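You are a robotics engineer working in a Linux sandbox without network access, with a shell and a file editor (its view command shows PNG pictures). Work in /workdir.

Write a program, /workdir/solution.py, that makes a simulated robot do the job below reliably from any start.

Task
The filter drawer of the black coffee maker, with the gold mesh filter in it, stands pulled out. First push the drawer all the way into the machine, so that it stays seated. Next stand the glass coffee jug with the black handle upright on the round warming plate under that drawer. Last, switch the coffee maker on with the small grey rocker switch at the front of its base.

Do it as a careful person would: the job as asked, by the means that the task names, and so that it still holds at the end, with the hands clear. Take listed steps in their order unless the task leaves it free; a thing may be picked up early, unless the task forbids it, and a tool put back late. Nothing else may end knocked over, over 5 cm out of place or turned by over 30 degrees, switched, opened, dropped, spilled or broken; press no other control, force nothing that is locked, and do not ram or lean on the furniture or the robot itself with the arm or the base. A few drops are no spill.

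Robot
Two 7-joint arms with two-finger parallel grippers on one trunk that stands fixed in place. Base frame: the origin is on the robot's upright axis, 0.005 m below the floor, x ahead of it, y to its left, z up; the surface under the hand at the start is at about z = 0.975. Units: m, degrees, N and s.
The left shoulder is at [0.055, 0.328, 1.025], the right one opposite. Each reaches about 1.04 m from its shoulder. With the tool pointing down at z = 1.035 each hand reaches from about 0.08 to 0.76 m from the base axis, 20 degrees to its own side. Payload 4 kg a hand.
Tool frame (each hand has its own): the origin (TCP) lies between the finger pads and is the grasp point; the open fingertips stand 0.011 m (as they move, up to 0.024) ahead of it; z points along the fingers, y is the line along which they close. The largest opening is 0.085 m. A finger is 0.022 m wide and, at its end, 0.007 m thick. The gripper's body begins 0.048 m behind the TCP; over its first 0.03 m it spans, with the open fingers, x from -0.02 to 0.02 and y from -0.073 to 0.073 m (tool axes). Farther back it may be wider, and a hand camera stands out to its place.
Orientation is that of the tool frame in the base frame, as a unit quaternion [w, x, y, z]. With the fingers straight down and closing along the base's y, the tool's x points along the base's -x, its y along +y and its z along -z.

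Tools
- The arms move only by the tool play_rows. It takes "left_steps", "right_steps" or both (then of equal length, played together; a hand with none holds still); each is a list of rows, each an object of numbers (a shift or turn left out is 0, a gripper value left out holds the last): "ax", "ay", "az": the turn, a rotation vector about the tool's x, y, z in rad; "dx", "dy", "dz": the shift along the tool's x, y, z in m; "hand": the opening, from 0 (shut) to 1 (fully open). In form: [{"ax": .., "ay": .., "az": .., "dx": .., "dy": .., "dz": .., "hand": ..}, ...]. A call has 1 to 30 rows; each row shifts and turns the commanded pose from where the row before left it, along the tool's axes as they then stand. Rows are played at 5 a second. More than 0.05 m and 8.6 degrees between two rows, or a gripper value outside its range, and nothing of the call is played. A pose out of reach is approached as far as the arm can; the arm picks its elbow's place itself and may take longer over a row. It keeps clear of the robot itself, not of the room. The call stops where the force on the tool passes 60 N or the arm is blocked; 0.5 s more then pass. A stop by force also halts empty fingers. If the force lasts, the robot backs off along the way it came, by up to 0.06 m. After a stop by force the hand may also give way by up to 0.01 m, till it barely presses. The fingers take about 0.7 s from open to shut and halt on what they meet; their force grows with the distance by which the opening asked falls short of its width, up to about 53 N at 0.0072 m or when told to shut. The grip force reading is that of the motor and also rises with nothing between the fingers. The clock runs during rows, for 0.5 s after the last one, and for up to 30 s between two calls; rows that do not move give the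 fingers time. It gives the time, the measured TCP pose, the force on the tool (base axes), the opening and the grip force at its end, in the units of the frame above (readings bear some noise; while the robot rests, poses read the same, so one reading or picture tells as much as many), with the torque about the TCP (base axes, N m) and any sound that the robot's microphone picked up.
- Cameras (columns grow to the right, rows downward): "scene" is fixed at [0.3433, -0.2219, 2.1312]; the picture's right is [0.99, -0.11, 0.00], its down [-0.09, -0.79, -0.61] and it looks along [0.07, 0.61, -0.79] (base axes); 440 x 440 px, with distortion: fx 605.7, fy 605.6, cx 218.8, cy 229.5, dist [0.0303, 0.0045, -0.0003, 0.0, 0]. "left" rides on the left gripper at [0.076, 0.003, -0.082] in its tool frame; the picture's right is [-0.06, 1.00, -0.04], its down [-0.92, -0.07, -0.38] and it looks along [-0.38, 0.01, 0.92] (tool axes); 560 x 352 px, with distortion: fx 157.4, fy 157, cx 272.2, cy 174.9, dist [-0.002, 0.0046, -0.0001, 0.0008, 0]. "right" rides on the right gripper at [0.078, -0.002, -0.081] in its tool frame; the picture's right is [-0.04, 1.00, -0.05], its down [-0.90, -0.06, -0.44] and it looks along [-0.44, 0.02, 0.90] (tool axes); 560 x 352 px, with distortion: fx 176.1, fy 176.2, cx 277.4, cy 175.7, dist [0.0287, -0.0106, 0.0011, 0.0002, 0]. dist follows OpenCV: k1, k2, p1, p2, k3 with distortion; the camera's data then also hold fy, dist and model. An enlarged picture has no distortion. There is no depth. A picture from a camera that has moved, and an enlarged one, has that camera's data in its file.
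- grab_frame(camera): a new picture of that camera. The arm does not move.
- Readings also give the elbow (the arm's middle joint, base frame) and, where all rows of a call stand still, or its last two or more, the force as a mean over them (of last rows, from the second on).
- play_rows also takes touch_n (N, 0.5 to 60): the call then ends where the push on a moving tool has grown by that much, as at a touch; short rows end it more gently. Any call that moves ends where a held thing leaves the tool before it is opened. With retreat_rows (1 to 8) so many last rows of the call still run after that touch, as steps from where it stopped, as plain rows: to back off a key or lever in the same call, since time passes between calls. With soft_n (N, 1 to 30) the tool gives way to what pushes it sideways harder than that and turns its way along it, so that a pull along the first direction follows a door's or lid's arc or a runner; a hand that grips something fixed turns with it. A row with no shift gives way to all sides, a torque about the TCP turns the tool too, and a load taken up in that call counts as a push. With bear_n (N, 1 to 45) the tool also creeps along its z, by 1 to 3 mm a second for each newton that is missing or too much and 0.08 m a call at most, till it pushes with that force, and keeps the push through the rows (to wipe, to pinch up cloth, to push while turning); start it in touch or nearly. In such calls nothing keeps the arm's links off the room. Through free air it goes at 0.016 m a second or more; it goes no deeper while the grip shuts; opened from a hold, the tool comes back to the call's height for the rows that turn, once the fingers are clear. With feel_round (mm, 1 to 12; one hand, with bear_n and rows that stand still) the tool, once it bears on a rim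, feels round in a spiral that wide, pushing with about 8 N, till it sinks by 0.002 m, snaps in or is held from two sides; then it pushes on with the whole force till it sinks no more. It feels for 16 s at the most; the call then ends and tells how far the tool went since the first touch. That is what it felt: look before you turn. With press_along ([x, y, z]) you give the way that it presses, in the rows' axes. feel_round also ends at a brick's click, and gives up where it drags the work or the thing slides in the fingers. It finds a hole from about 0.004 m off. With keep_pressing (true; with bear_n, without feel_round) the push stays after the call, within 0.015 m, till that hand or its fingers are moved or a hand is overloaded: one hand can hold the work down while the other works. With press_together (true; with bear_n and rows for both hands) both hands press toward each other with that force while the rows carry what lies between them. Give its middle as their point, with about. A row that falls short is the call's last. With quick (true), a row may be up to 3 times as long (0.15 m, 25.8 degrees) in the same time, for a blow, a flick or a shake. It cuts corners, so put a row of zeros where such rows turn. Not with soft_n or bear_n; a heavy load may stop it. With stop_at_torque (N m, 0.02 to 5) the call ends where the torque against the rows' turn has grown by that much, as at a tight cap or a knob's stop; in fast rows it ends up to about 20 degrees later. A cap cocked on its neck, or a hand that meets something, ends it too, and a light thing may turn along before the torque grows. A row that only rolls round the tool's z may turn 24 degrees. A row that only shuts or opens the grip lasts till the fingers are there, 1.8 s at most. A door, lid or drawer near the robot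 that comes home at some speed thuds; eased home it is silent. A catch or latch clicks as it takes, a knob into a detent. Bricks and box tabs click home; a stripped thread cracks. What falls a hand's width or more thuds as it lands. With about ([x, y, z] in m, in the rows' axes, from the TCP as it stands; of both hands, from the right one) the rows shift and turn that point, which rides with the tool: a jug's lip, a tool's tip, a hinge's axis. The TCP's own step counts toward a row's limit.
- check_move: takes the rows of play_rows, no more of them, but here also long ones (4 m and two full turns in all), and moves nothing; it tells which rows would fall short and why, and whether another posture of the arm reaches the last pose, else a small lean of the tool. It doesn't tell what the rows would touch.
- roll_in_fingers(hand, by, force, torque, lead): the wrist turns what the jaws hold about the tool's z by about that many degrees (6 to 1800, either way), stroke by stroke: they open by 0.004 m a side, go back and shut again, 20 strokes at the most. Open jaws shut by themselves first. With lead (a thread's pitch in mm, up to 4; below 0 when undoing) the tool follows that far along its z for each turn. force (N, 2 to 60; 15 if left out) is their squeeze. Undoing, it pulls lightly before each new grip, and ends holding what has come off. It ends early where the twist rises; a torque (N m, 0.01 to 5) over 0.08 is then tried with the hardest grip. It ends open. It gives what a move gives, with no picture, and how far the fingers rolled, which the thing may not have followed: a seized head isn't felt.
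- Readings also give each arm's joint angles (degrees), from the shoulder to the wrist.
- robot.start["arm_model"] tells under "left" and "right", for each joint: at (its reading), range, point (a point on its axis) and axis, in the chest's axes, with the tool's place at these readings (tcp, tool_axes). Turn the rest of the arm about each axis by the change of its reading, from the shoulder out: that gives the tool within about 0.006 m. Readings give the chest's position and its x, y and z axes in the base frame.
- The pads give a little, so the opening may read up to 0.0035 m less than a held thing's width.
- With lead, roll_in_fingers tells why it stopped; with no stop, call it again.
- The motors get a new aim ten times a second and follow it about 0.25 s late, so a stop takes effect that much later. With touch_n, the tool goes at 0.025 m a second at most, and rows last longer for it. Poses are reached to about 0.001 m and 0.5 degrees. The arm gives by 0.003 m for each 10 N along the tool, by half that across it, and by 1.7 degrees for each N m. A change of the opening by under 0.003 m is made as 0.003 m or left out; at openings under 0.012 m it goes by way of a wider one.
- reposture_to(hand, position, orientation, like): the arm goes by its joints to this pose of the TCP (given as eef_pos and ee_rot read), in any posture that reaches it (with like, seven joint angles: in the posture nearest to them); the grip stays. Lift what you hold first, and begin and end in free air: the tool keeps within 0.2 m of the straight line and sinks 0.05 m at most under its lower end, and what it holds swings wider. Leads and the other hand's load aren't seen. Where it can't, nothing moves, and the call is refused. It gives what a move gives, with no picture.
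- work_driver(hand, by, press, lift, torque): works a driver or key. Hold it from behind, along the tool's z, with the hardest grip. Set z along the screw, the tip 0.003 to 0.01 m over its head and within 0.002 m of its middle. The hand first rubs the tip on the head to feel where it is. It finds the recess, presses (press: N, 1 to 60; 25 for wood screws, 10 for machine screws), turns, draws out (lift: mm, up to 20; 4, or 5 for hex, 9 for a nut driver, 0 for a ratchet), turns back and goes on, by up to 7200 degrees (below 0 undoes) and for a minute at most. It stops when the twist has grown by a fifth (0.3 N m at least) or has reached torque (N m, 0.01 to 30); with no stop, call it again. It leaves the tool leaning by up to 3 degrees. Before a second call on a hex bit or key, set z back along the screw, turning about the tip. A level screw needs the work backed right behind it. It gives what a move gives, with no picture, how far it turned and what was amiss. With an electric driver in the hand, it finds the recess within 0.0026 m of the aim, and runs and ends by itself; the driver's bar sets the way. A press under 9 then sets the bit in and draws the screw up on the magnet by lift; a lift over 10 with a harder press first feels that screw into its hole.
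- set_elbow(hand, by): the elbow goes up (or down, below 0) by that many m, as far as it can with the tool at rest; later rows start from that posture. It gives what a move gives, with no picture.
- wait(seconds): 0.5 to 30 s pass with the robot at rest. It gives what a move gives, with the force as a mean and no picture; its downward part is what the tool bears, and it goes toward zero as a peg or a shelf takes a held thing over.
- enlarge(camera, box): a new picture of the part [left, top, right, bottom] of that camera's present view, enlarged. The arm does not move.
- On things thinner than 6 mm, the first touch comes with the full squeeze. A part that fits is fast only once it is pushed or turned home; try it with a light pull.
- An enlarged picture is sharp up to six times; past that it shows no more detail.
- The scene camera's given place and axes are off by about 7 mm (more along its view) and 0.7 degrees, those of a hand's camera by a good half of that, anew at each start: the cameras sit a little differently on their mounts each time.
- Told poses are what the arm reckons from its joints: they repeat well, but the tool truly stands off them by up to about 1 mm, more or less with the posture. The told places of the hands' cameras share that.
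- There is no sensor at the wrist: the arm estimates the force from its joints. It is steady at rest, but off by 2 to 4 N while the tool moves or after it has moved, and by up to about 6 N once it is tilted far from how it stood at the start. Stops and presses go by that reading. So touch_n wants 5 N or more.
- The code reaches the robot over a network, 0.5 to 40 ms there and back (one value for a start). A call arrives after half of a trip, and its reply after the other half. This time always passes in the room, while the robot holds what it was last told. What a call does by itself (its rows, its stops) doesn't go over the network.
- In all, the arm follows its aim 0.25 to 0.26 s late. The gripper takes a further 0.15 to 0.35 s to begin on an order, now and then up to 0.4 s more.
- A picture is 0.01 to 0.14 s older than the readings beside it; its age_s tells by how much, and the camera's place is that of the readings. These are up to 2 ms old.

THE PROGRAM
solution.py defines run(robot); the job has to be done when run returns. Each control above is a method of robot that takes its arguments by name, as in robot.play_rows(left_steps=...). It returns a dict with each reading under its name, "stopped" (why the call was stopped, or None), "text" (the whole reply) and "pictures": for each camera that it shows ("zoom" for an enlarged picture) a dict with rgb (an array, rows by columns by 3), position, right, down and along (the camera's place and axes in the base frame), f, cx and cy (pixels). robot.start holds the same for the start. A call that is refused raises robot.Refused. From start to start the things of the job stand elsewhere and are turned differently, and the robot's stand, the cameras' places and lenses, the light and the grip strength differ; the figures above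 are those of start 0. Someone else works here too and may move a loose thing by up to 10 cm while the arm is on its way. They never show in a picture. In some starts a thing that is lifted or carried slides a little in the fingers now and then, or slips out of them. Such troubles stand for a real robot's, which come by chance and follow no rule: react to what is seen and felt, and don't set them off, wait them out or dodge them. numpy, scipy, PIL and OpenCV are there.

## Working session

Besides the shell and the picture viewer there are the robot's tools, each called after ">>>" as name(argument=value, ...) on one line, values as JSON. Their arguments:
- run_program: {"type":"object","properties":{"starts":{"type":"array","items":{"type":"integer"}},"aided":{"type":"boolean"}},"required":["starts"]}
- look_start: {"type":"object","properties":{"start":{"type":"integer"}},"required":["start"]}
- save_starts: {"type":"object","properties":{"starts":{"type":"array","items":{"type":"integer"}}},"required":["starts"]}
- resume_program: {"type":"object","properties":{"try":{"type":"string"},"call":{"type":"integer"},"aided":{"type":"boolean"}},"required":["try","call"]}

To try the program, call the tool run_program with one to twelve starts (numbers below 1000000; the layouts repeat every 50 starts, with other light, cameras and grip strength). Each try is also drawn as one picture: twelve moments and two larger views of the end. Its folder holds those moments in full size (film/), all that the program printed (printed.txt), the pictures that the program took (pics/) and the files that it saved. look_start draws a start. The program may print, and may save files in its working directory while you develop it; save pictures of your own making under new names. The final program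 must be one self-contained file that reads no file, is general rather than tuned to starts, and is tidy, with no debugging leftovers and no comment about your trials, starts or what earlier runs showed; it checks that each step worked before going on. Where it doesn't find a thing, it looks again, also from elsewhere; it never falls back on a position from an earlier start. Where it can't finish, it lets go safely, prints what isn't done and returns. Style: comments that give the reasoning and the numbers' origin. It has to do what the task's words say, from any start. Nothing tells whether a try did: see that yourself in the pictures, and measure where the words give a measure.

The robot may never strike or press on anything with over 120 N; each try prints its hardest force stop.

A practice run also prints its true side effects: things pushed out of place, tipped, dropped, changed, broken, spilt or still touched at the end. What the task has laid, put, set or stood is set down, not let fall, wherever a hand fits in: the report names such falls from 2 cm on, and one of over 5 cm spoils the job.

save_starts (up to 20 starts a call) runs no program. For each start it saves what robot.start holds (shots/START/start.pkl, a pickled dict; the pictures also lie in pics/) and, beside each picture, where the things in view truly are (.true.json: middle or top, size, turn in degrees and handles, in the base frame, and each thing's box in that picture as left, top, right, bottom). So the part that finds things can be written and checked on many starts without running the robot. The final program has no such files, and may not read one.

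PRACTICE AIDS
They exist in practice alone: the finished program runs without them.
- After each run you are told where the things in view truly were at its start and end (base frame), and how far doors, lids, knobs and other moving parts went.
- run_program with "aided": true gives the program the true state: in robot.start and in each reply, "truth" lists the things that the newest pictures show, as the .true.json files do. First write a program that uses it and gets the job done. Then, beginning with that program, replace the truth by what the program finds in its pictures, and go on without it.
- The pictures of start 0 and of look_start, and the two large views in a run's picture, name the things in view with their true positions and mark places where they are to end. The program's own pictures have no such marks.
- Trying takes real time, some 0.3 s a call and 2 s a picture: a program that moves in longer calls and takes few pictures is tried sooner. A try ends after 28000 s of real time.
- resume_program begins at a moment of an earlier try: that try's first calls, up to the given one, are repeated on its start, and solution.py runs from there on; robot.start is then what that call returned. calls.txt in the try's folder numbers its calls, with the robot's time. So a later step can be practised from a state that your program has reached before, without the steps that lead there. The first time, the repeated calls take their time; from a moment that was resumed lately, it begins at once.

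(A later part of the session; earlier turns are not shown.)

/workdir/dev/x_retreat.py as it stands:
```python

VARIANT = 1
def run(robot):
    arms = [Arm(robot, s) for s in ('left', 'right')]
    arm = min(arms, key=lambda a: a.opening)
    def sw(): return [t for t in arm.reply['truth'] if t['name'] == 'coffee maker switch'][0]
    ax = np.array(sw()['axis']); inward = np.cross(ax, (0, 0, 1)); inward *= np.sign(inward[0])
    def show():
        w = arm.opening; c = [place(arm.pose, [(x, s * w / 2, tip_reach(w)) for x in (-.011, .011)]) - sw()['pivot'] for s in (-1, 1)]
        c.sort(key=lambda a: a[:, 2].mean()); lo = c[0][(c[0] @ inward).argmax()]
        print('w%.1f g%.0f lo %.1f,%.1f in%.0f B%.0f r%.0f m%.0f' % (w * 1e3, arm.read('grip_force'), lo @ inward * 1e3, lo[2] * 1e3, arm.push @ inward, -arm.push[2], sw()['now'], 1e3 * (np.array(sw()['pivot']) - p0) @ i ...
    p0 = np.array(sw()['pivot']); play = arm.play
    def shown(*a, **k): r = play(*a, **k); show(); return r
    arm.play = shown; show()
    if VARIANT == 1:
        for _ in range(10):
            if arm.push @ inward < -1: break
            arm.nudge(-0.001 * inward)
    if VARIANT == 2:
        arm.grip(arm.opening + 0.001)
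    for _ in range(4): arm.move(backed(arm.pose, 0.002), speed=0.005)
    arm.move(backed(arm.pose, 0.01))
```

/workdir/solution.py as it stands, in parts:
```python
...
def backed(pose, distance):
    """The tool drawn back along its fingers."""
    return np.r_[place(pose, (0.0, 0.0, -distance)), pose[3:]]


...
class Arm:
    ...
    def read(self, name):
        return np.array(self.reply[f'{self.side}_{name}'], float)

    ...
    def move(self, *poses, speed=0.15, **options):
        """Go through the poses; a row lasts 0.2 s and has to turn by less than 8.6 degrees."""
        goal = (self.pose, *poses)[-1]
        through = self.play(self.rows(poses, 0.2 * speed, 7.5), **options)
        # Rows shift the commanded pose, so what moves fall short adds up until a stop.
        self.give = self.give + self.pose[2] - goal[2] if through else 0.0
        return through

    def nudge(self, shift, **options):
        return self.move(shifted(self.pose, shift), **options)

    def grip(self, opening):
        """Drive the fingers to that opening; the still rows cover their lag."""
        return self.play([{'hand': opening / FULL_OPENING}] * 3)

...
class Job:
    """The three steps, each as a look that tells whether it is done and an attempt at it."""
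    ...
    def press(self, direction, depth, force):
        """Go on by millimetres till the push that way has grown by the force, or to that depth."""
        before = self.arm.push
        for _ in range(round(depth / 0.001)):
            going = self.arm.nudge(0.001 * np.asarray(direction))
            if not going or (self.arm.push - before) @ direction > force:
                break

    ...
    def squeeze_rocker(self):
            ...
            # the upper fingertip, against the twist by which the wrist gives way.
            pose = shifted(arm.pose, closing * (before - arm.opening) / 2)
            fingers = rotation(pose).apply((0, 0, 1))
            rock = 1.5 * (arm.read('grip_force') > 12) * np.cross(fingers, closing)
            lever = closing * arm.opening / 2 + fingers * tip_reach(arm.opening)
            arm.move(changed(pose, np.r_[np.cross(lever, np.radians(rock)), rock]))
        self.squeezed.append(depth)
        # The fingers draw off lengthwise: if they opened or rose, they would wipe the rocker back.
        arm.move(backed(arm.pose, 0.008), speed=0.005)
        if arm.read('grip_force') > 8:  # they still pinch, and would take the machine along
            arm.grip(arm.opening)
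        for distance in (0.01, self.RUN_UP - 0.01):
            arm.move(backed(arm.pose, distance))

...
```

>>> resume_program(try="046_start65", call=188, aided=true)

```text
start 65: the program crashed; ended at 266 s after 0 calls; force stops 0; side effects: coffee maker is still touched; coffee switch is still touched; picture: runs/047_start65/film.png
truly, at the start (base frame, m): filter drawer middle [0.511, 0.475, 1.224], slid to 0.1266 (shut 0.0, open 0.132); coffee carafe middle [0.435, 0.458, 1.044], turned -130.0 degrees; coffee maker switch middle [0.569, 0.478, 0.99], turned to -12.0 degrees (shut -12.0, open 12.0); floral pot lid middle [0.452, 0.171, 1.079], turned -87.0 degrees; mesh coffee filter middle [0.534, 0.476, 1.239], turned -87.0 degrees; glass turntable plate middle [0.48, -0.072, 1.041], turned -87.0 degrees; water tank middle [0.672, 0.36, 1.112], turned -87.0 degrees; glass turntable plate middle [0.48, -0.067, 1.03], turned -87.0 degrees; plastic bowl lid middle [0.683, -0.351, 1.11], turned 93.0 degrees; stemless wine glass middle [0.673, -0.226, 1.032], turned -87.0 degrees; dish rack middle [0.668, -0.469, 1.048], turned -87.0 degrees; round storage lid middle [0.637, -0.543, 1.062], turned -87.0 degrees; baking sheet middle [0.475, 0.03, 1.01], turned -86.0 degrees; baking sheet middle [0.475, 0.034, 0.998], turned -87.0 degrees; baking sheet middle [0.475, 0.038, 0.986], turned -89.0 degrees; wooden drain board middle [0.673, -0.467, 0.975], turned -87.0 degrees
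truly, at the end (base frame, m): filter drawer middle [0.639, 0.482, 1.224], slid to 0.0 (shut 0.0, open 0.132); coffee carafe middle [0.644, 0.471, 1.086], turned -57.0 degrees; coffee maker switch middle [0.57, 0.48, 0.991], turned to 12.0 degrees (shut -12.0, open 12.0); water tank middle [0.672, 0.361, 1.112], turned -88.0 degrees; coffee maker middle [0.701, 0.447, 1.149], turned -88.0 degrees; glass turntable plate middle [0.48, -0.072, 1.041], turned -87.0 degrees; glass turntable plate middle [0.48, -0.067, 1.03], turned -87.0 degrees; plastic bowl lid middle [0.683, -0.351, 1.11], turned 93.0 degrees; little wooden sign middle [0.725, 0.21, 1.065], turned -87.0 degrees; stemless wine glass middle [0.673, -0.226, 1.032], turned -87.0 degrees; dish rack middle [0.668, -0.469, 1.048], turned -87.0 degrees; floral pot lid middle [0.452, 0.171, 1.079], turned -87.0 degrees; round storage lid middle [0.637, -0.543, 1.062], turned -87.0 degrees; wooden drain board middle [0.673, -0.467, 0.975], turned -87.0 degrees; vase of yellow flowers middle [0.809, 0.217, 1.122], turned -87.0 degrees; baking sheet middle [0.475, 0.03, 1.01], turned -86.0 degrees
truly, parts that move: filter drawer slides from 0 (shut) to 132 (open) mm: 126.6 at the start, -0 to 126.6 on the way, 0 at the end; coffee maker switch turns from -12 (shut) to 12 (open) degrees: -12 at the start, -12 to 12 on the way, 12 at the end
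Traceback (most recent call last):
  File "solution.py", line 1689, in run
    arms = [Arm(robot, s) for s in ('left', 'right')]
            ~~~^^^^^^^^^^
  File "solution.py", line 246, in __init__
    self.lens = robot.start['pictures'][side]
                ~~~~~~~~~~~~~~~~~~~~~~~^^^^^^
KeyError: 'left'
```

```bash
cd /workdir && python3 - <<'EOF'
s=open('dev/x_retreat.py').read()
s=s.replace("def run(robot):\n","def run(robot):\n    robot.start['pictures'] = {s: dict(position=(0, 0, 0), right=(1, 0, 0), down=(0, 1, 0), along=(0, 0, 1)) for s in ('left', 'right')}\n")
open('dev/x_retreat.py','w').write(s)
EOF
cat src/p[0-4]*.py dev/x_retreat.py > solution.py
```

```text
(no output)
```

>>> resume_program(try="046_start65", call=188, aided=true)

```text
start 65: the program ran to its end; ended at 279 s after 15 calls; force stops 0; side effects: none; picture: runs/048_start65/film.png
truly, at the start (base frame, m): filter drawer middle [0.511, 0.475, 1.224], slid to 0.1266 (shut 0.0, open 0.132); coffee carafe middle [0.435, 0.458, 1.044], turned -130.0 degrees; coffee maker switch middle [0.569, 0.478, 0.99], turned to -12.0 degrees (shut -12.0, open 12.0); floral pot lid middle [0.452, 0.171, 1.079], turned -87.0 degrees; mesh coffee filter middle [0.534, 0.476, 1.239], turned -87.0 degrees; glass turntable plate middle [0.48, -0.072, 1.041], turned -87.0 degrees; water tank middle [0.672, 0.36, 1.112], turned -87.0 degrees; glass turntable plate middle [0.48, -0.067, 1.03], turned -87.0 degrees; plastic bowl lid middle [0.683, -0.351, 1.11], turned 93.0 degrees; stemless wine glass middle [0.673, -0.226, 1.032], turned -87.0 degrees; dish rack middle [0.668, -0.469, 1.048], turned -87.0 degrees; round storage lid middle [0.637, -0.543, 1.062], turned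 -87.0 degrees; baking sheet middle [0.475, 0.03, 1.01], turned -86.0 degrees; baking sheet middle [0.475, 0.034, 0.998], turned -87.0 degrees; baking sheet middle [0.475, 0.038, 0.986], turned -89.0 degrees; wooden drain board middle [0.673, -0.467, 0.975], turned -87.0 degrees
truly, at the end (base frame, m): filter drawer middle [0.641, 0.483, 1.224], slid to 0.0 (shut 0.0, open 0.132); coffee carafe middle [0.645, 0.471, 1.086], turned -58.0 degrees; coffee maker switch middle [0.571, 0.481, 0.991], turned to 12.0 degrees (shut -12.0, open 12.0); water tank middle [0.673, 0.361, 1.112], turned -88.0 degrees; coffee maker middle [0.702, 0.447, 1.149], turned -88.0 degrees; glass turntable plate middle [0.48, -0.072, 1.041], turned -87.0 degrees; glass turntable plate middle [0.48, -0.067, 1.03], turned -87.0 degrees; plastic bowl lid middle [0.683, -0.351, 1.11], turned 93.0 degrees; floral pot lid middle [0.452, 0.171, 1.079], turned -87.0 degrees; little wooden sign middle [0.725, 0.21, 1.065], turned -87.0 degrees; stemless wine glass middle [0.673, -0.226, 1.032], turned -87.0 degrees; dish rack middle [0.668, -0.469, 1.048], turned -87.0 degrees; round storage lid middle [0.637, -0.543, 1.062], turned -87.0 degrees; wooden drain board middle [0.673, -0.467, 0.975], turned -87.0 degrees; vase of yellow flowers middle [0.809, 0.217, 1.122], turned -87.0 degrees; baking sheet middle [0.475, 0.03, 1.01], turned -86.0 degrees
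truly, parts that move: filter drawer slides from 0 (shut) to 132 (open) mm: 126.6 at the start, 0 to 126.6 on the way, 0 at the end; coffee maker switch turns from -12 (shut) to 12 (open) degrees: -12 at the start, -12 to 12 on the way, 12 at the end
w18.9 g17 lo -4.7,7.4 in6 B14 r12 m0
w17.0 g10 lo -4.7,8.4 in5 B4 r12 m1
w17.7 g0 lo -4.3,8.0 in0 B2 r12 m1
w17.7 g0 lo -5.5,8.2 in-0 B0 r12 m1
w17.0 g0 lo -6.2,8.5 in-0 B-0 r12 m1
w17.0 g0 lo -7.4,8.4 in-0 B-0 r12 m1
w17.0 g0 lo -8.5,8.5 in-0 B-0 r12 m1
w17.0 g0 lo -8.4,8.6 in-0 B-1 r12 m1
w17.0 g0 lo -10.0,8.3 in0 B-1 r12 m1
w17.0 g0 lo -10.8,8.5 in1 B-1 r12 m1
w17.0 g0 lo -12.0,8.7 in1 B-1 r12 m1
w17.0 g0 lo -12.8,9.9 in1 B-1 r12 m1
w17.0 g0 lo -14.2,11.4 in1 B-1 r12 m1
w17.0 g0 lo -15.3,13.0 in1 B-1 r12 m1
w17.0 g0 lo -16.5,14.1 in1 B-2 r12 m1
w17.0 g0 lo -22.5,22.3 in0 B-2 r12 m1
```

```bash
cd /workdir && python3 - <<'EOF'
s=open('dev/x_retreat.py').read()
s=s.replace("""        for _ in range(10):
            if arm.push @ inward < -1: break
            arm.nudge(-0.001 * inward)
""","""        Job.press(SimpleNamespace(arm=arm), -inward, 0.008, arm.push @ inward + 2)
""").replace("for _ in range(4): arm.move(backed(arm.pose, 0.002), speed=0.005)","arm.move(backed(arm.pose, 0.008), speed=0.005)\n    if arm.read('grip_force') > 8: arm.grip(arm.opening)")
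open('dev/x_retreat.py','w').write(s)
EOF
cat src/p[0-4]*.py dev/x_retreat.py > solution.py
```

```text
(no output)
```

>>> resume_program(try="041_start50", call=207, aided=true)

```text
start 50: the program ran to its end; ended at 285 s after 5 calls; force stops 0; side effects: the hand isn't clear of coffee switch; picture: runs/049_start50/film.png
truly, at the start (base frame, m): filter drawer middle [0.543, 0.438, 1.231], slid to 0.114 (shut 0.0, open 0.133); coffee carafe middle [0.377, 0.472, 1.05], turned 63.0 degrees; warming plate top [0.683, 0.438, 1.018], turned -90.0 degrees; coffee maker switch middle [0.587, 0.438, 0.996], turned to -12.0 degrees (shut -12.0, open 12.0); floral pot lid middle [0.455, 0.136, 1.085], turned -90.0 degrees; mesh coffee filter middle [0.566, 0.438, 1.246], turned -90.0 degrees; glass turntable plate middle [0.471, -0.109, 1.047], turned -90.0 degrees; glass turntable plate middle [0.471, -0.105, 1.036], turned -90.0 degrees; plastic bowl lid middle [0.661, -0.4, 1.116], turned 90.0 degrees; stemless wine glass middle [0.66, -0.27, 1.038], turned -90.0 degrees; water tank middle [0.685, 0.315, 1.119], turned -90.0 degrees; dish rack middle [0.64, -0.518, 1.054], turned -90.0 degrees; round storage lid middle [0.606, -0.59, 1.068], turned -90.0 degrees; wooden drain board middle [0.646, -0.516, 0.981], turned -90.0 degrees; baking sheet middle [0.471, -0.008, 1.016], turned -89.0 degrees; drying mat middle [0.497, -0.026, 0.978], turned -90.0 degrees
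truly, at the end (base frame, m): filter drawer middle [0.66, 0.441, 1.231], slid to 0.0 (shut 0.0, open 0.133); coffee carafe middle [0.664, 0.43, 1.092], turned -61.0 degrees; warming plate top [0.686, 0.44, 1.018], turned -91.0 degrees; coffee maker switch middle [0.59, 0.442, 0.997], turned to 2.6 degrees (shut -12.0, open 12.0); water tank middle [0.685, 0.317, 1.119], turned -91.0 degrees; coffee maker middle [0.719, 0.401, 1.156], turned -91.0 degrees; glass turntable plate middle [0.471, -0.109, 1.047], turned -90.0 degrees; glass turntable plate middle [0.471, -0.105, 1.036], turned -90.0 degrees; plastic bowl lid middle [0.661, -0.4, 1.116], turned 90.0 degrees; stemless wine glass middle [0.66, -0.27, 1.038], turned -90.0 degrees; little wooden sign middle [0.732, 0.161, 1.078], turned -90.0 degrees; dish rack middle [0.64, -0.518, 1.054], turned -90.0 degrees; floral pot lid middle [0.455, 0.136, 1.085], turned -90.0 degrees; round storage lid middle [0.606, -0.59, 1.068], turned -90.0 degrees; wooden drain board middle [0.646, -0.516, 0.981], turned -90.0 degrees; baking sheet middle [0.471, -0.008, 1.016], turned -89.0 degrees
truly, parts that move: filter drawer slides from 0 (shut) to 133 (open) mm: 114 at the start, -0 to 114 on the way, 0 at the end; coffee maker switch turns from -12 (shut) to 12 (open) degrees: -12 at the start, -12 to 12 on the way, 2.6 at the end
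w18.9 g18 lo -4.2,7.8 in5 B15 r12 m0
w18.9 g18 lo -4.1,7.8 in3 B14 r12 m0
w18.9 g18 lo -4.2,7.8 in1 B14 r12 m0
w14.1 g0 lo -3.7,11.6 in2 B3 r3 m0
w18.1 g0 lo -9.5,15.4 in-0 B1 r3 m0
w18.1 g0 lo -15.8,22.7 in0 B1 r3 m0
```

>>> resume_program(try="042_start187", call=227, aided=true)

```text
start 187: the program ran to its end; ended at 295 s after 4 calls; force stops 0; side effects: the hand isn't clear of coffee switch; picture: runs/050_start187/film.png
truly, at the start (base frame, m): filter drawer middle [0.858, -0.139, 1.232], slid to 0.1277 (shut 0.0, open 0.133); coffee carafe middle [0.695, -0.018, 1.051], turned -55.0 degrees; warming plate top [0.976, -0.236, 1.019], turned -129.0 degrees; coffee maker switch middle [0.902, -0.176, 0.997], turned to -12.0 degrees (shut -12.0, open 12.0); baking sheet middle [0.53, -0.447, 1.018], turned -128.0 degrees; glass turntable plate middle [0.466, -0.526, 1.048], turned -129.0 degrees; glass turntable plate middle [0.468, -0.523, 1.037], turned -129.0 degrees; baking sheet middle [0.533, -0.444, 1.005], turned -129.0 degrees; baking sheet middle [0.535, -0.441, 0.993], turned -131.0 degrees; floral pot lid middle [0.608, -0.328, 1.084], turned -129.0 degrees; drying mat middle [0.537, -0.479, 0.979], turned -129.0 degrees; dishwasher latch middle [0.165, -0.58, 0.856], slid to 0.0 (shut 0.0, open 0.059)
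truly, at the end (base frame, m): filter drawer middle [0.956, -0.22, 1.232], slid to 0.0 (shut 0.0, open 0.133); coffee carafe middle [0.952, -0.232, 1.093], turned -100.0 degrees; coffee maker switch middle [0.902, -0.175, 0.998], turned to 12.0 degrees (shut -12.0, open 12.0); water tank middle [0.899, -0.333, 1.12], turned -130.0 degrees; coffee maker middle [0.978, -0.288, 1.157], turned -130.0 degrees; little wooden sign middle [0.838, -0.482, 1.071], turned -129.0 degrees; floral pot lid middle [0.608, -0.328, 1.084], turned -129.0 degrees; towel drawer middle [0.696, -0.239, 0.766], slid to 0.0 (shut 0.0, open 0.404); vase of yellow flowers middle [0.905, -0.533, 1.126], turned -129.0 degrees
truly, parts that move: filter drawer slides from 0 (shut) to 133 (open) mm: 127.7 at the start, -0 to 127.7 on the way, 0 at the end; coffee maker switch turns from -12 (shut) to 12 (open) degrees: -12 at the start, -12 to 12 on the way, 12 at the end; dishwasher latch slides from 0 (shut) to 59 (open) mm: 0 at the start, 0 to 0 on the way, 0 at the end; towel drawer slides from 0 (shut) to 404 (open) mm: 0 at the start, 0 to 0 on the way, 0 at the end
w19.5 g17 lo -4.9,9.6 in1 B13 r12 m0
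w19.5 g16 lo -4.9,9.6 in1 B13 r12 m0
w19.2 g1 lo -5.7,12.6 in-0 B1 r12 m-1
w18.3 g0 lo -9.1,19.0 in1 B-1 r12 m-1
w18.3 g0 lo -14.0,26.6 in-0 B1 r12 m-1
```

>>> resume_program(try="040_start2", call=217, aided=true)

```text
start 2: the program ran to its end; ended at 287 s after 6 calls; force stops 0; side effects: the hand isn't clear of coffee switch; picture: runs/051_start2/film.png
truly, at the start (base frame, m): filter drawer middle [0.631, 0.397, 1.211], slid to 0.1105 (shut 0.0, open 0.131); coffee carafe middle [0.421, 0.398, 1.033], turned 95.0 degrees; warming plate top [0.766, 0.385, 1.001], turned -95.0 degrees; coffee maker switch middle [0.672, 0.394, 0.98], turned to -12.0 degrees (shut -12.0, open 12.0); glass turntable plate middle [0.514, -0.135, 1.031], turned -95.0 degrees; glass turntable plate middle [0.514, -0.131, 1.021], turned -95.0 degrees; floral pot lid middle [0.518, 0.104, 1.066], turned -95.0 degrees; dishwasher latch middle [0.3, -0.344, 0.841], slid to 0.0 (shut 0.0, open 0.058); mesh coffee filter middle [0.653, 0.395, 1.226], turned -95.0 degrees; plastic bowl lid middle [0.674, -0.438, 1.098], turned 74.0 degrees; baking sheet middle [0.522, -0.035, 1.002], turned -93.0 degrees; dish rack middle [0.645, -0.552, 1.036], turned -95.0 degrees; drying mat middle [0.545, -0.055, 0.962], turned -95.0 degrees; baking sheet middle [0.522, -0.03, 0.989], turned -95.0 degrees; round storage lid middle [0.604, -0.619, 1.05], turned -95.0 degrees; baking sheet middle [0.52, -0.023, 0.976], turned -98.0 degrees
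truly, at the end (base frame, m): filter drawer middle [0.735, 0.386, 1.211], slid to 0.0 (shut 0.0, open 0.131); coffee carafe middle [0.739, 0.375, 1.074], turned -63.0 degrees; warming plate top [0.76, 0.384, 1.001], turned -94.0 degrees; coffee maker switch middle [0.666, 0.39, 0.98], turned to 12.0 degrees (shut -12.0, open 12.0); water tank middle [0.754, 0.263, 1.1], turned -94.0 degrees; coffee maker middle [0.791, 0.344, 1.137], turned -94.0 degrees; glass turntable plate middle [0.514, -0.135, 1.031], turned -95.0 degrees; glass turntable plate middle [0.514, -0.131, 1.021], turned -95.0 degrees; dishwasher latch middle [0.3, -0.344, 0.841], slid to 0.0 (shut 0.0, open 0.058); plastic bowl lid middle [0.674, -0.438, 1.098], turned 74.0 degrees; floral pot lid middle [0.518, 0.104, 1.066], turned -95.0 degrees; little wooden sign middle [0.791, 0.109, 1.06], turned -95.0 degrees; towel drawer middle [0.541, 0.228, 0.753], slid to 0.0 (shut 0.0, open 0.397); baking sheet middle [0.522, -0.035, 1.002], turned -93.0 degrees; dish rack middle [0.645, -0.552, 1.036], turned -95.0 degrees; drying mat middle [0.545, -0.055, 0.962], turned -95.0 degrees
truly, parts that move: filter drawer slides from 0 (shut) to 131 (open) mm: 110.5 at the start, -0 to 110.5 on the way, 0 at the end; coffee maker switch turns from -12 (shut) to 12 (open) degrees: -12 at the start, -12 to 12 on the way, 12 at the end; dishwasher latch slides from 0 (shut) to 58 (open) mm: 0 at the start, 0 to 0 on the way, 0 at the end; dishwasher stop button slides from 0 (shut) to 3 (open) mm: -0 at the start, -0 to -0 on the way, -0 at the end; towel drawer slides from 0 (shut) to 397 (open) mm: 0 at the start, 0 to 0 on the way, 0 at the end
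w18.0 g28 lo -3.6,8.1 in4 B12 r12 m0
w18.0 g28 lo -3.6,8.1 in4 B12 r12 m0
w18.0 g28 lo -3.6,8.2 in0 B11 r12 m0
w18.0 g27 lo -3.7,8.2 in-2 B10 r12 m0
w17.5 g26 lo -3.5,8.3 in-4 B10 r12 m0
w12.0 g0 lo -3.3,11.9 in1 B-0 r12 m-2
w15.2 g0 lo -10.4,18.6 in1 B-0 r12 m-2
```

>>> resume_program(try="040_start34", call=245, aided=true)

```text
start 34: the program ran to its end; ended at 310 s after 8 calls; force stops 0; side effects: the hand isn't clear of coffee switch; picture: runs/052_start34/film.png
truly, at the start (base frame, m): filter drawer middle [0.569, 0.481, 1.091], slid to 0.1167 (shut 0.0, open 0.119); coffee carafe middle [0.46, 0.43, 0.929], turned -96.0 degrees; warming plate top [0.708, 0.494, 0.9], turned -85.0 degrees; coffee maker switch middle [0.622, 0.486, 0.881], turned to -12.0 degrees (shut -12.0, open 12.0); mesh coffee filter middle [0.589, 0.482, 1.105], turned -85.0 degrees; glass turntable plate middle [0.565, -0.012, 0.927], turned -85.0 degrees; glass turntable plate middle [0.565, -0.008, 0.917], turned -85.0 degrees; floral pot lid middle [0.53, 0.204, 0.961], turned -85.0 degrees; baking sheet middle [0.557, 0.079, 0.9], turned -83.0 degrees; baking sheet middle [0.556, 0.083, 0.888], turned -85.0 degrees; baking sheet middle [0.556, 0.086, 0.877], turned -87.0 degrees; drying mat middle [0.582, 0.064, 0.864], turned -85.0 degrees
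truly, at the end (base frame, m): filter drawer middle [0.686, 0.493, 1.091], slid to 0.0 (shut 0.0, open 0.119); coffee carafe middle [0.688, 0.484, 0.967], turned -62.0 degrees; warming plate top [0.709, 0.495, 0.9], turned -85.0 degrees; coffee maker switch middle [0.624, 0.488, 0.882], turned to 12.0 degrees (shut -12.0, open 12.0); water tank middle [0.72, 0.385, 0.99], turned -85.0 degrees; mesh coffee filter middle [0.707, 0.495, 1.105], turned -85.0 degrees; coffee maker middle [0.743, 0.464, 1.024], turned -85.0 degrees; little wooden sign middle [0.775, 0.251, 0.946], turned -85.0 degrees; floral pot lid middle [0.53, 0.204, 0.961], turned -85.0 degrees; towel drawer middle [0.532, 0.316, 0.675], slid to 0.0 (shut 0.0, open 0.361); vase of yellow flowers middle [0.85, 0.261, 1.003], turned -85.0 degrees; glass turntable plate middle [0.565, -0.012, 0.927], turned -85.0 degrees; glass turntable plate middle [0.565, -0.008, 0.917], turned -85.0 degrees; baking sheet middle [0.557, 0.079, 0.9], turned -83.0 degrees; baking sheet middle [0.556, 0.083, 0.888], turned -85.0 degrees; baking sheet middle [0.556, 0.086, 0.877], turned -87.0 degrees
truly, parts that move: filter drawer slides from 0 (shut) to 119 (open) mm: 116.7 at the start, -0 to 116.7 on the way, 0 at the end; coffee maker switch turns from -12 (shut) to 12 (open) degrees: -12 at the start, -12 to 12 on the way, 12 at the end; cup cupboard left door turns from 0 (shut) to 86 (open) degrees: 0 at the start, 0 to 0 on the way, 0 at the end; towel drawer slides from 0 (shut) to 361 (open) mm: 0 at the start, 0 to 0 on the way, 0 at the end
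w17.3 g20 lo -3.9,9.1 in8 B14 r12 m0
w17.3 g20 lo -3.9,9.1 in5 B14 r12 m0
w17.3 g19 lo -3.9,9.1 in3 B13 r12 m0
w17.3 g18 lo -4.0,9.1 in1 B13 r12 m0
w17.3 g18 lo -4.1,9.1 in1 B13 r12 m0
w16.8 g15 lo -4.0,9.3 in-2 B12 r12 m0
w16.3 g13 lo -3.8,9.5 in-3 B12 r12 m0
w14.9 g0 lo -4.0,10.4 in0 B-0 r12 m0
w14.9 g0 lo -9.1,17.9 in0 B1 r12 m0
```

```bash
cd /workdir && sed -i 's/^VARIANT = 1/VARIANT = 2/' dev/x_retreat.py && cat src/p[0-4]*.py dev/x_retreat.py > solution.py
```

```text
(no output)
```

>>> resume_program(try="041_start50", call=207, aided=true)

```text
start 50: the program ran to its end; ended at 282 s after 3 calls; force stops 0; side effects: the hand isn't clear of coffee switch; picture: runs/053_start50/film.png
truly, at the start (base frame, m): filter drawer middle [0.543, 0.438, 1.231], slid to 0.114 (shut 0.0, open 0.133); coffee carafe middle [0.377, 0.472, 1.05], turned 63.0 degrees; warming plate top [0.683, 0.438, 1.018], turned -90.0 degrees; coffee maker switch middle [0.587, 0.438, 0.996], turned to -12.0 degrees (shut -12.0, open 12.0); floral pot lid middle [0.455, 0.136, 1.085], turned -90.0 degrees; mesh coffee filter middle [0.566, 0.438, 1.246], turned -90.0 degrees; glass turntable plate middle [0.471, -0.109, 1.047], turned -90.0 degrees; glass turntable plate middle [0.471, -0.105, 1.036], turned -90.0 degrees; plastic bowl lid middle [0.661, -0.4, 1.116], turned 90.0 degrees; stemless wine glass middle [0.66, -0.27, 1.038], turned -90.0 degrees; water tank middle [0.685, 0.315, 1.119], turned -90.0 degrees; dish rack middle [0.64, -0.518, 1.054], turned -90.0 degrees; round storage lid middle [0.606, -0.59, 1.068], turned -90.0 degrees; wooden drain board middle [0.646, -0.516, 0.981], turned -90.0 degrees; baking sheet middle [0.471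, -0.008, 1.016], turned -89.0 degrees; drying mat middle [0.497, -0.026, 0.978], turned -90.0 degrees
truly, at the end (base frame, m): filter drawer middle [0.66, 0.441, 1.231], slid to 0.0 (shut 0.0, open 0.133); coffee carafe middle [0.664, 0.43, 1.092], turned -61.0 degrees; coffee maker switch middle [0.59, 0.442, 0.997], turned to 12.0 degrees (shut -12.0, open 12.0); water tank middle [0.685, 0.317, 1.119], turned -91.0 degrees; coffee maker middle [0.719, 0.401, 1.156], turned -91.0 degrees; glass turntable plate middle [0.471, -0.109, 1.047], turned -90.0 degrees; glass turntable plate middle [0.471, -0.105, 1.036], turned -90.0 degrees; plastic bowl lid middle [0.661, -0.4, 1.116], turned 90.0 degrees; stemless wine glass middle [0.66, -0.27, 1.038], turned -90.0 degrees; little wooden sign middle [0.732, 0.161, 1.078], turned -90.0 degrees; dish rack middle [0.64, -0.518, 1.054], turned -90.0 degrees; floral pot lid middle [0.455, 0.136, 1.085], turned -90.0 degrees; round storage lid middle [0.606, -0.59, 1.068], turned -90.0 degrees; wooden drain board middle [0.646, -0.516, 0.981], turned -90.0 degrees; baking sheet middle [0.471, -0.008, 1.016], turned -89.0 degrees; drying mat middle [0.497, -0.026, 0.978], turned -90.0 degrees
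truly, parts that move: filter drawer slides from 0 (shut) to 133 (open) mm: 114 at the start, 0 to 114 on the way, 0 at the end; coffee maker switch turns from -12 (shut) to 12 (open) degrees: -12 at the start, -12 to 12 on the way, 12 at the end
w18.9 g18 lo -4.2,7.8 in5 B15 r12 m0
w15.1 g0 lo -3.6,10.2 in-2 B3 r12 m0
w20.4 g0 lo -10.4,15.1 in0 B0 r12 m0
w20.4 g0 lo -16.6,22.3 in-1 B2 r12 m0
```

>>> resume_program(try="040_start2", call=217, aided=true)

```text
start 2: the program ran to its end; ended at 285 s after 3 calls; force stops 0; side effects: the hand isn't clear of coffee switch; picture: runs/054_start2/film.png
truly, at the start (base frame, m): filter drawer middle [0.631, 0.397, 1.211], slid to 0.1105 (shut 0.0, open 0.131); coffee carafe middle [0.421, 0.398, 1.033], turned 95.0 degrees; warming plate top [0.766, 0.385, 1.001], turned -95.0 degrees; coffee maker switch middle [0.672, 0.394, 0.98], turned to -12.0 degrees (shut -12.0, open 12.0); glass turntable plate middle [0.514, -0.135, 1.031], turned -95.0 degrees; glass turntable plate middle [0.514, -0.131, 1.021], turned -95.0 degrees; floral pot lid middle [0.518, 0.104, 1.066], turned -95.0 degrees; dishwasher latch middle [0.3, -0.344, 0.841], slid to 0.0 (shut 0.0, open 0.058); mesh coffee filter middle [0.653, 0.395, 1.226], turned -95.0 degrees; plastic bowl lid middle [0.674, -0.438, 1.098], turned 74.0 degrees; baking sheet middle [0.522, -0.035, 1.002], turned -93.0 degrees; dish rack middle [0.645, -0.552, 1.036], turned -95.0 degrees; drying mat middle [0.545, -0.055, 0.962], turned -95.0 degrees; baking sheet middle [0.522, -0.03, 0.989], turned -95.0 degrees; round storage lid middle [0.604, -0.619, 1.05], turned -95.0 degrees; baking sheet middle [0.52, -0.023, 0.976], turned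 -98.0 degrees
truly, at the end (base frame, m): filter drawer middle [0.737, 0.386, 1.211], slid to 0.0 (shut 0.0, open 0.131); coffee carafe middle [0.741, 0.376, 1.074], turned -64.0 degrees; coffee maker switch middle [0.669, 0.392, 0.98], turned to 12.0 degrees (shut -12.0, open 12.0); water tank middle [0.755, 0.263, 1.1], turned -94.0 degrees; coffee maker middle [0.793, 0.344, 1.137], turned -94.0 degrees; glass turntable plate middle [0.514, -0.135, 1.031], turned -95.0 degrees; glass turntable plate middle [0.514, -0.131, 1.021], turned -95.0 degrees; plastic bowl lid middle [0.674, -0.438, 1.098], turned 74.0 degrees; floral pot lid middle [0.518, 0.104, 1.066], turned -95.0 degrees; baking sheet middle [0.522, -0.035, 1.002], turned -93.0 degrees; dish rack middle [0.645, -0.552, 1.036], turned -95.0 degrees; drying mat middle [0.545, -0.055, 0.962], turned -95.0 degrees; baking sheet middle [0.522, -0.03, 0.989], turned -95.0 degrees; round storage lid middle [0.604, -0.619, 1.05], turned -95.0 degrees; baking sheet middle [0.52, -0.023, 0.976], turned -98.0 degrees; wooden drain board middle [0.65, -0.548, 0.964], turned -95.0 degrees
truly, parts that move: filter drawer slides from 0 (shut) to 131 (open) mm: 110.5 at the start, 0 to 110.5 on the way, 0 at the end; coffee maker switch turns from -12 (shut) to 12 (open) degrees: -12 at the start, -12 to 12 on the way, 12 at the end; dishwasher latch slides from 0 (shut) to 58 (open) mm: 0 at the start, 0 to 0 on the way, 0 at the end
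w18.0 g28 lo -3.6,8.1 in4 B12 r12 m0
w19.2 g0 lo -6.1,9.3 in-0 B-0 r12 m1
w19.5 g3 lo -7.1,7.6 in-5 B4 r12 m1
w19.2 g0 lo -16.4,11.6 in-2 B-1 r12 m1
```

>>> resume_program(try="046_start65", call=188, aided=true)

```text
start 65: the program ran to its end; ended at 271 s after 3 calls; force stops 0; side effects: the hand isn't clear of coffee switch; picture: runs/055_start65/film.png
truly, at the start (base frame, m): filter drawer middle [0.511, 0.475, 1.224], slid to 0.1266 (shut 0.0, open 0.132); coffee carafe middle [0.435, 0.458, 1.044], turned -130.0 degrees; coffee maker switch middle [0.569, 0.478, 0.99], turned to -12.0 degrees (shut -12.0, open 12.0); floral pot lid middle [0.452, 0.171, 1.079], turned -87.0 degrees; mesh coffee filter middle [0.534, 0.476, 1.239], turned -87.0 degrees; glass turntable plate middle [0.48, -0.072, 1.041], turned -87.0 degrees; water tank middle [0.672, 0.36, 1.112], turned -87.0 degrees; glass turntable plate middle [0.48, -0.067, 1.03], turned -87.0 degrees; plastic bowl lid middle [0.683, -0.351, 1.11], turned 93.0 degrees; stemless wine glass middle [0.673, -0.226, 1.032], turned -87.0 degrees; dish rack middle [0.668, -0.469, 1.048], turned -87.0 degrees; round storage lid middle [0.637, -0.543, 1.062], turned -87.0 degrees; baking sheet middle [0.475, 0.03, 1.01], turned -86.0 degrees; baking sheet middle [0.475, 0.034, 0.998], turned -87.0 degrees; baking sheet middle [0.475, 0.038, 0.986], turned -89.0 degrees; wooden drain board middle [0.673, -0.467, 0.975], turned -87.0 degrees
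truly, at the end (base frame, m): filter drawer middle [0.639, 0.482, 1.224], slid to 0.0 (shut 0.0, open 0.132); coffee carafe middle [0.644, 0.471, 1.086], turned -57.0 degrees; coffee maker switch middle [0.57, 0.48, 0.991], turned to 12.0 degrees (shut -12.0, open 12.0); water tank middle [0.672, 0.361, 1.112], turned -88.0 degrees; coffee maker middle [0.701, 0.447, 1.149], turned -88.0 degrees; glass turntable plate middle [0.48, -0.072, 1.041], turned -87.0 degrees; glass turntable plate middle [0.48, -0.067, 1.03], turned -87.0 degrees; plastic bowl lid middle [0.683, -0.351, 1.11], turned 93.0 degrees; little wooden sign middle [0.725, 0.21, 1.065], turned -87.0 degrees; floral pot lid middle [0.452, 0.171, 1.079], turned -87.0 degrees; stemless wine glass middle [0.673, -0.226, 1.032], turned -87.0 degrees; dish rack middle [0.668, -0.469, 1.048], turned -87.0 degrees; round storage lid middle [0.637, -0.543, 1.062], turned -87.0 degrees; wooden drain board middle [0.673, -0.467, 0.975], turned -87.0 degrees; vase of yellow flowers middle [0.809, 0.217, 1.122], turned -87.0 degrees; baking sheet middle [0.475, 0.03, 1.01], turned -86.0 degrees
truly, parts that move: filter drawer slides from 0 (shut) to 132 (open) mm: 126.6 at the start, 0 to 126.6 on the way, 0 at the end; coffee maker switch turns from -12 (shut) to 12 (open) degrees: -12 at the start, -12 to 12 on the way, 12 at the end
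w18.9 g17 lo -4.7,7.4 in6 B14 r12 m0
w19.5 g0 lo -6.2,8.5 in2 B-1 r12 m0
w20.5 g2 lo -8.6,6.6 in-0 B3 r12 m0
w19.5 g0 lo -16.8,11.1 in2 B0 r12 m0
```

>>> resume_program(try="042_start187", call=227, aided=true)

```text
start 187: the program ran to its end; ended at 295 s after 3 calls; force stops 0; side effects: coffee maker is still touched; picture: runs/056_start187/film.png
truly, at the start (base frame, m): filter drawer middle [0.858, -0.139, 1.232], slid to 0.1277 (shut 0.0, open 0.133); coffee carafe middle [0.695, -0.018, 1.051], turned -55.0 degrees; warming plate top [0.976, -0.236, 1.019], turned -129.0 degrees; coffee maker switch middle [0.902, -0.176, 0.997], turned to -12.0 degrees (shut -12.0, open 12.0); baking sheet middle [0.53, -0.447, 1.018], turned -128.0 degrees; glass turntable plate middle [0.466, -0.526, 1.048], turned -129.0 degrees; glass turntable plate middle [0.468, -0.523, 1.037], turned -129.0 degrees; baking sheet middle [0.533, -0.444, 1.005], turned -129.0 degrees; baking sheet middle [0.535, -0.441, 0.993], turned -131.0 degrees; floral pot lid middle [0.608, -0.328, 1.084], turned -129.0 degrees; drying mat middle [0.537, -0.479, 0.979], turned -129.0 degrees; dishwasher latch middle [0.165, -0.58, 0.856], slid to 0.0 (shut 0.0, open 0.059)
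truly, at the end (base frame, m): filter drawer middle [0.95, -0.221, 1.232], slid to 0.0 (shut 0.0, open 0.133); coffee carafe middle [0.947, -0.233, 1.093], turned -99.0 degrees; coffee maker switch middle [0.895, -0.177, 0.998], turned to 12.0 degrees (shut -12.0, open 12.0); water tank middle [0.896, -0.335, 1.12], turned -128.0 degrees; coffee maker middle [0.974, -0.288, 1.157], turned -128.0 degrees; little wooden sign middle [0.838, -0.482, 1.071], turned -129.0 degrees; floral pot lid middle [0.608, -0.328, 1.084], turned -129.0 degrees; towel drawer middle [0.696, -0.239, 0.766], slid to 0.0 (shut 0.0, open 0.404); coffee maker cord middle [1.001, -0.521, 1.015]; vase of yellow flowers middle [0.905, -0.533, 1.126], turned -129.0 degrees; baking sheet middle [0.535, -0.441, 0.993], turned -131.0 degrees
truly, parts that move: filter drawer slides from 0 (shut) to 133 (open) mm: 127.7 at the start, 0 to 127.7 on the way, 0 at the end; coffee maker switch turns from -12 (shut) to 12 (open) degrees: -12 at the start, -12 to 12 on the way, 12 at the end; dishwasher latch slides from 0 (shut) to 59 (open) mm: 0 at the start, 0 to 0 on the way, 0 at the end; towel drawer slides from 0 (shut) to 404 (open) mm: 0 at the start, 0 to 0 on the way, 0 at the end
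w19.5 g17 lo -4.9,9.6 in1 B13 r12 m0
w20.4 g0 lo -5.4,9.2 in2 B3 r12 m0
w20.7 g3 lo -5.5,8.8 in-3 B8 r12 m-2
w20.4 g2 lo -9.1,9.5 in-3 B4 r12 m-5
```

```bash
cd /workdir/dev && cat x_release.py | head -40; for b in src_bak_0714 src_bak_0856 src_bak_1120; do echo "== $b"; grep -n -A32 "def squeeze_rocker\|def press_rocker\|def press_switch" $b/p4*.py | tail -14 | cut -c1-160; done; python3 ts3.py 02[3-9] 03[0-5] 2>&1 | grep WIPE
```

```text
_run2 = run
def run(robot):
    _run2(robot); job = JOB[0]; arm, scene = job.arm, job.scene
    def st(tag=''):
        sw = {t['name']: t for t in arm.reply.get('truth', [])}.get('coffee maker switch', {})
        print(f"{tag}w{arm.opening*1e3:.1f} g{arm.read('grip_force'):.0f} B{arm.read('contact_force')[2]:.0f} r{sw.get('now', 99):.0f}{'*' * bool(arm.reply['stopped'])}", end=' | ')
    for variant in 'CCAABBEECO':
        job.machine_is_on(); arm.grip(0.04); way = job.go(job.plan_switching)
        contact, closing = way.squeeze.opening, rotation(scene.machine).apply(way.squeeze.closing)
        arm.grip(contact + 0.008); scene.see_base(arm, 0.002)
        for _ in range(2): job.travel(job.squeezing_pose(way, 0.008, 0.005), touch_n=10)
        free, floor = arm.read('contact_force'), arm.pose[2] - 0.014
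        for depth in np.arange(-0.005, 0.014, STROKE):
            job.bear_down(free, 13, floor); before = arm.opening; arm.grip(contact - depth)
            if arm.read('grip_force') > 13: break
            arm.nudge(closing * (before - arm.opening) / 2)
        st(f'{variant} ask{1e3*(contact-depth):.0f} ')
        if variant == 'C': arm.grip(arm.opening); st()
        if variant == 'O': arm.grip(arm.opening + 0.003); st()
        if variant in 'AB':
            for _ in range(12):
                arm.move(backed(arm.pose, 0.001) if variant == 'A' else shifted(arm.pose, (0, 0, 0.001)))
                if _ % 2 or arm.read('grip_force') < 4: st()
                if arm.read('grip_force') < 4: break
        if variant == 'E':
            for _ in range(4):
                pose = arm.pose; fingers = rotation(pose).apply((0, 0, 1)); rock = 1.5 * np.cross(fingers, closing)
                lever = closing * arm.opening / 2 + fingers * tip_reach(arm.opening)
                arm.move(changed(pose, np.r_[np.cross(lever, np.radians(rock)), rock])); st()
                if arm.read('grip_force') < 4: break
        job.bear_down(free, 0, floor); st('U ')
        lifted = shifted(arm.pose, (0, 0, 0.005)); arm.move(lifted, backed(lifted, 0.06)); st('END ')
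== src_bak_0714
451-        self.bear_down(free, 0, floor)
452-        arm.move(backed(arm.pose, 0.06))
453-
454-    def switch_on(self):
455-        self.inspect_switch()
456-        for _ in range(3):
457-            self.arm.grip(0.04)
458-            way = self.go(self.plan_switching)
459-            if way is None:
460-                raise GiveUp('the hand has no way to the switch')
461-            self.arm.grip(way.squeeze.opening + 0.008)
462-            self.scene.see_switch(self.arm)
463-            self.squeeze_rocker(way)
464-            self.inspect_switch()
== src_bak_0856
452-            pressing = arm.read('grip_force') > 12
453-            # The hand follows the closing, and rocks about the upper fingertip, which so stays put.
454-            pose = shifted(arm.pose, closing * (before - arm.opening) / 2)
455-            fingers = rotation(pose).apply((0, 0, 1))
456-            rock = 1.5 * pressing * np.cross(fingers, closing)
457-            lever = closing * arm.opening / 2 + fingers * tip_reach(arm.opening)
458-            arm.move(changed(pose, np.r_[np.cross(lever, np.radians(rock)), rock]))
459-            # Closing on against the rocker's stop would drag the upper fingertip off the base.
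460-            strokes -= bool(pressing and scene.see_rocker(arm, 0.001) and scene.rocker > ROCKER_ON)
461-            if not strokes or arm.opening < contact - 0.011:
462-                break
463-        self.bear_down(free, 0, floor)
464-        arm.grip(contact + 0.008)
465-        arm.move(backed(arm.pose, 0.06))
== src_bak_1120
462-            before = arm.opening
463-            # The robot stops the call where a pinched thing gives way. The rocker's throw takes
464-            # about 5 mm of closing; asking for as much again gives some 20 N.
465-            thrown = not arm.grip(max(contact - depth, 0.0)) or arm.opening < contact - 0.0045
466-            if depth > self.squeezed and (thrown or depth > 0.009):
467-                break
468-            # The hand follows the closing, and rocks about the upper fingertip, which so stays put.
469-            pose = shifted(arm.pose, closing * (before - arm.opening) / 2)
470-            fingers = rotation(pose).apply((0, 0, 1))
471-            rock = 1.5 * (arm.read('grip_force') > 12) * np.cross(fingers, closing)
472-            lever = closing * arm.opening / 2 + fingers * tip_reach(arm.opening)
473-            arm.move(changed(pose, np.r_[np.cross(lever, np.radians(rock)), rock]))
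474-        self.squeezed = depth
475-        # The fingers draw off lengthwise: if they opened or rose, they would wipe the rocker back.
034_6 k0.88 in6 B10 g16 z8.5 r-12>12>5 WIPE
035_7 k0.89 in11 B12 g17 z9.1 r-12>12>5 WIPE
035_7 k0.89 in7 B15 g19 z10.7 r5>12>4 WIPE
```

```bash
cd /workdir && for f in $(grep -l "END w" runs/*/printed.txt); do echo $f; tr '\n' ' ' < $f | sed 's/\([CABEO] ask\)/\n\1/g' | grep '^[CO] ask' | sed 's/\(END [^|]*\)|.*/\1/'; done
```

```text
runs/035_start7/printed.txt
C ask13 w16.3 g24 B16 r12 | w16.3 g0 B2 r12 | U w16.3 g0 B2 r12 | END w16.3 g0 B1 r12 
C ask13 w16.3 g24 B13 r12 | w16.1 g0 B1 r10 | U w16.1 g0 B1 r10 | END w16.1 g0 B1 r10 
C ask13 w14.5 g16 B15 r12 | w15.6 g2 B13 r12 | U w15.2 g0 B4 r12 | END w14.7 g0 B-0 r12 
O ask13 w14.5 g17 B13 r12 | w17.3 g0 B0 r12 | U w17.3 g0 B0 r12 | END w17.3 g0 B2 r12 
```

```bash
cd /workdir && tr '\n' ' ' < runs/035_start7/printed.txt | sed 's/\([CABEO] ask\)/\n\1/g' | grep '^[ABE] ask' | sed 's/\(END [^|]*\)|.*/\1/' | awk -F'|' '{print $1, $NF}'; cat dev/ed.py; grep -n "give" src/*.py
```

```text
A ask16 w17.3 g16 B14 r12   END w16.3 g0 B0 r12 
A ask16 w17.3 g17 B16 r12   END w16.1 g0 B-0 r12 
B ask13 w16.8 g24 B14 r12   END w12.9 g0 B0 r8 
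B ask13 w16.3 g25 B15 r12   END w13.6 g0 B-0 r3 
E ask13 w15.6 g17 B16 r12   END w12.9 g0 B-0 r12 
E ask16 w19.1 g20 B14 r12   END w16.3 g0 B1 r0 
def sub(path, old, new):
    s=open(path).read(); assert s.count(old)==1,(path,old[:60],s.count(old)); open(path,'w').write(s.replace(old,new))
def between(path,a,b,new):
    s=open(path).read(); i=s.index(a); j=s.index(b,i) if b else len(s); open(path,'w').write(s[:i]+new+s[j:])
H,G,A,P,J=(f'/workdir/src/{f}.py' for f in ('p0_head','p1_geom','p2_arm','p3_sight','p4_job'))
src/p0_head.py:10:pictures and given at nominal size. Where the things stand, how they are turned
src/p1_geom.py:29:    """Points that are given in the frame of a pose, seen from outside it."""
src/p1_geom.py:34:    """A pose that is given in the frame of another, seen from outside it."""
src/p2_arm.py:25:        self.give = 0.0                  # how far the tool stays above where it is told to be
src/p2_arm.py:47:        """Count the push and the give from here, in free air; the reading is a few newtons off."""
src/p2_arm.py:48:        self.free_force, self.give = self.read('contact_force'), 0.0
src/p2_arm.py:79:        self.give = self.give + self.pose[2] - goal[2] if through else 0.0
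src/p2_arm.py:124:        This is damped least squares. It gives the new joint angles, and whether each
src/p2_arm.py:142:        """Postures for these poses near the given ones, and whether each is a real one."""
src/p2_arm.py:223:        """Step all ways to their goals. advance(which ways, how far along) gives their gaps."""
src/p3_sight.py:13:        # The faces of this grid give directions about 22.5 degrees apart.
src/p3_sight.py:55:# The bodies of each part that moves as one. The rocker's are given from its pivot.
src/p3_sight.py:457:        # Closer pictures of its foot and of its head give the last millimetres.
src/p3_sight.py:517:        A later guess has to beat the first one by more marks than chance would give it.
src/p4_job.py:102:        """Go along the way that plan() gives, to the end of its approach; None if there is none.
src/p4_job.py:135:            # Reaching out, the arm gives by 0.6 mm a newton or more, so 0.4 can't overshoot.
src/p4_job.py:136:            # It counts as blocked once it gives by about 3 cm, which leaves 6 mm for the push.
src/p4_job.py:138:            sink = min(sink, arm.pose[2] - floor, 0.024 - arm.give)
src/p4_job.py:398:        if abs(arm.opening - way.grasp.thickness) > 0.004:  # the pads give by up to 3.5 mm
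src/p4_job.py:510:        A plain push would slide the machine away before a stiff rocker gives. Such a rocker
src/p4_job.py:530:            # The robot stops the call where a pinched thing gives way. The rocker's throw takes
src/p4_job.py:531:            # about 4.5 mm of closing; asking for as much again gives some 20 N.
src/p4_job.py:536:            # the upper fingertip, against the twist by which the wrist gives way.
```

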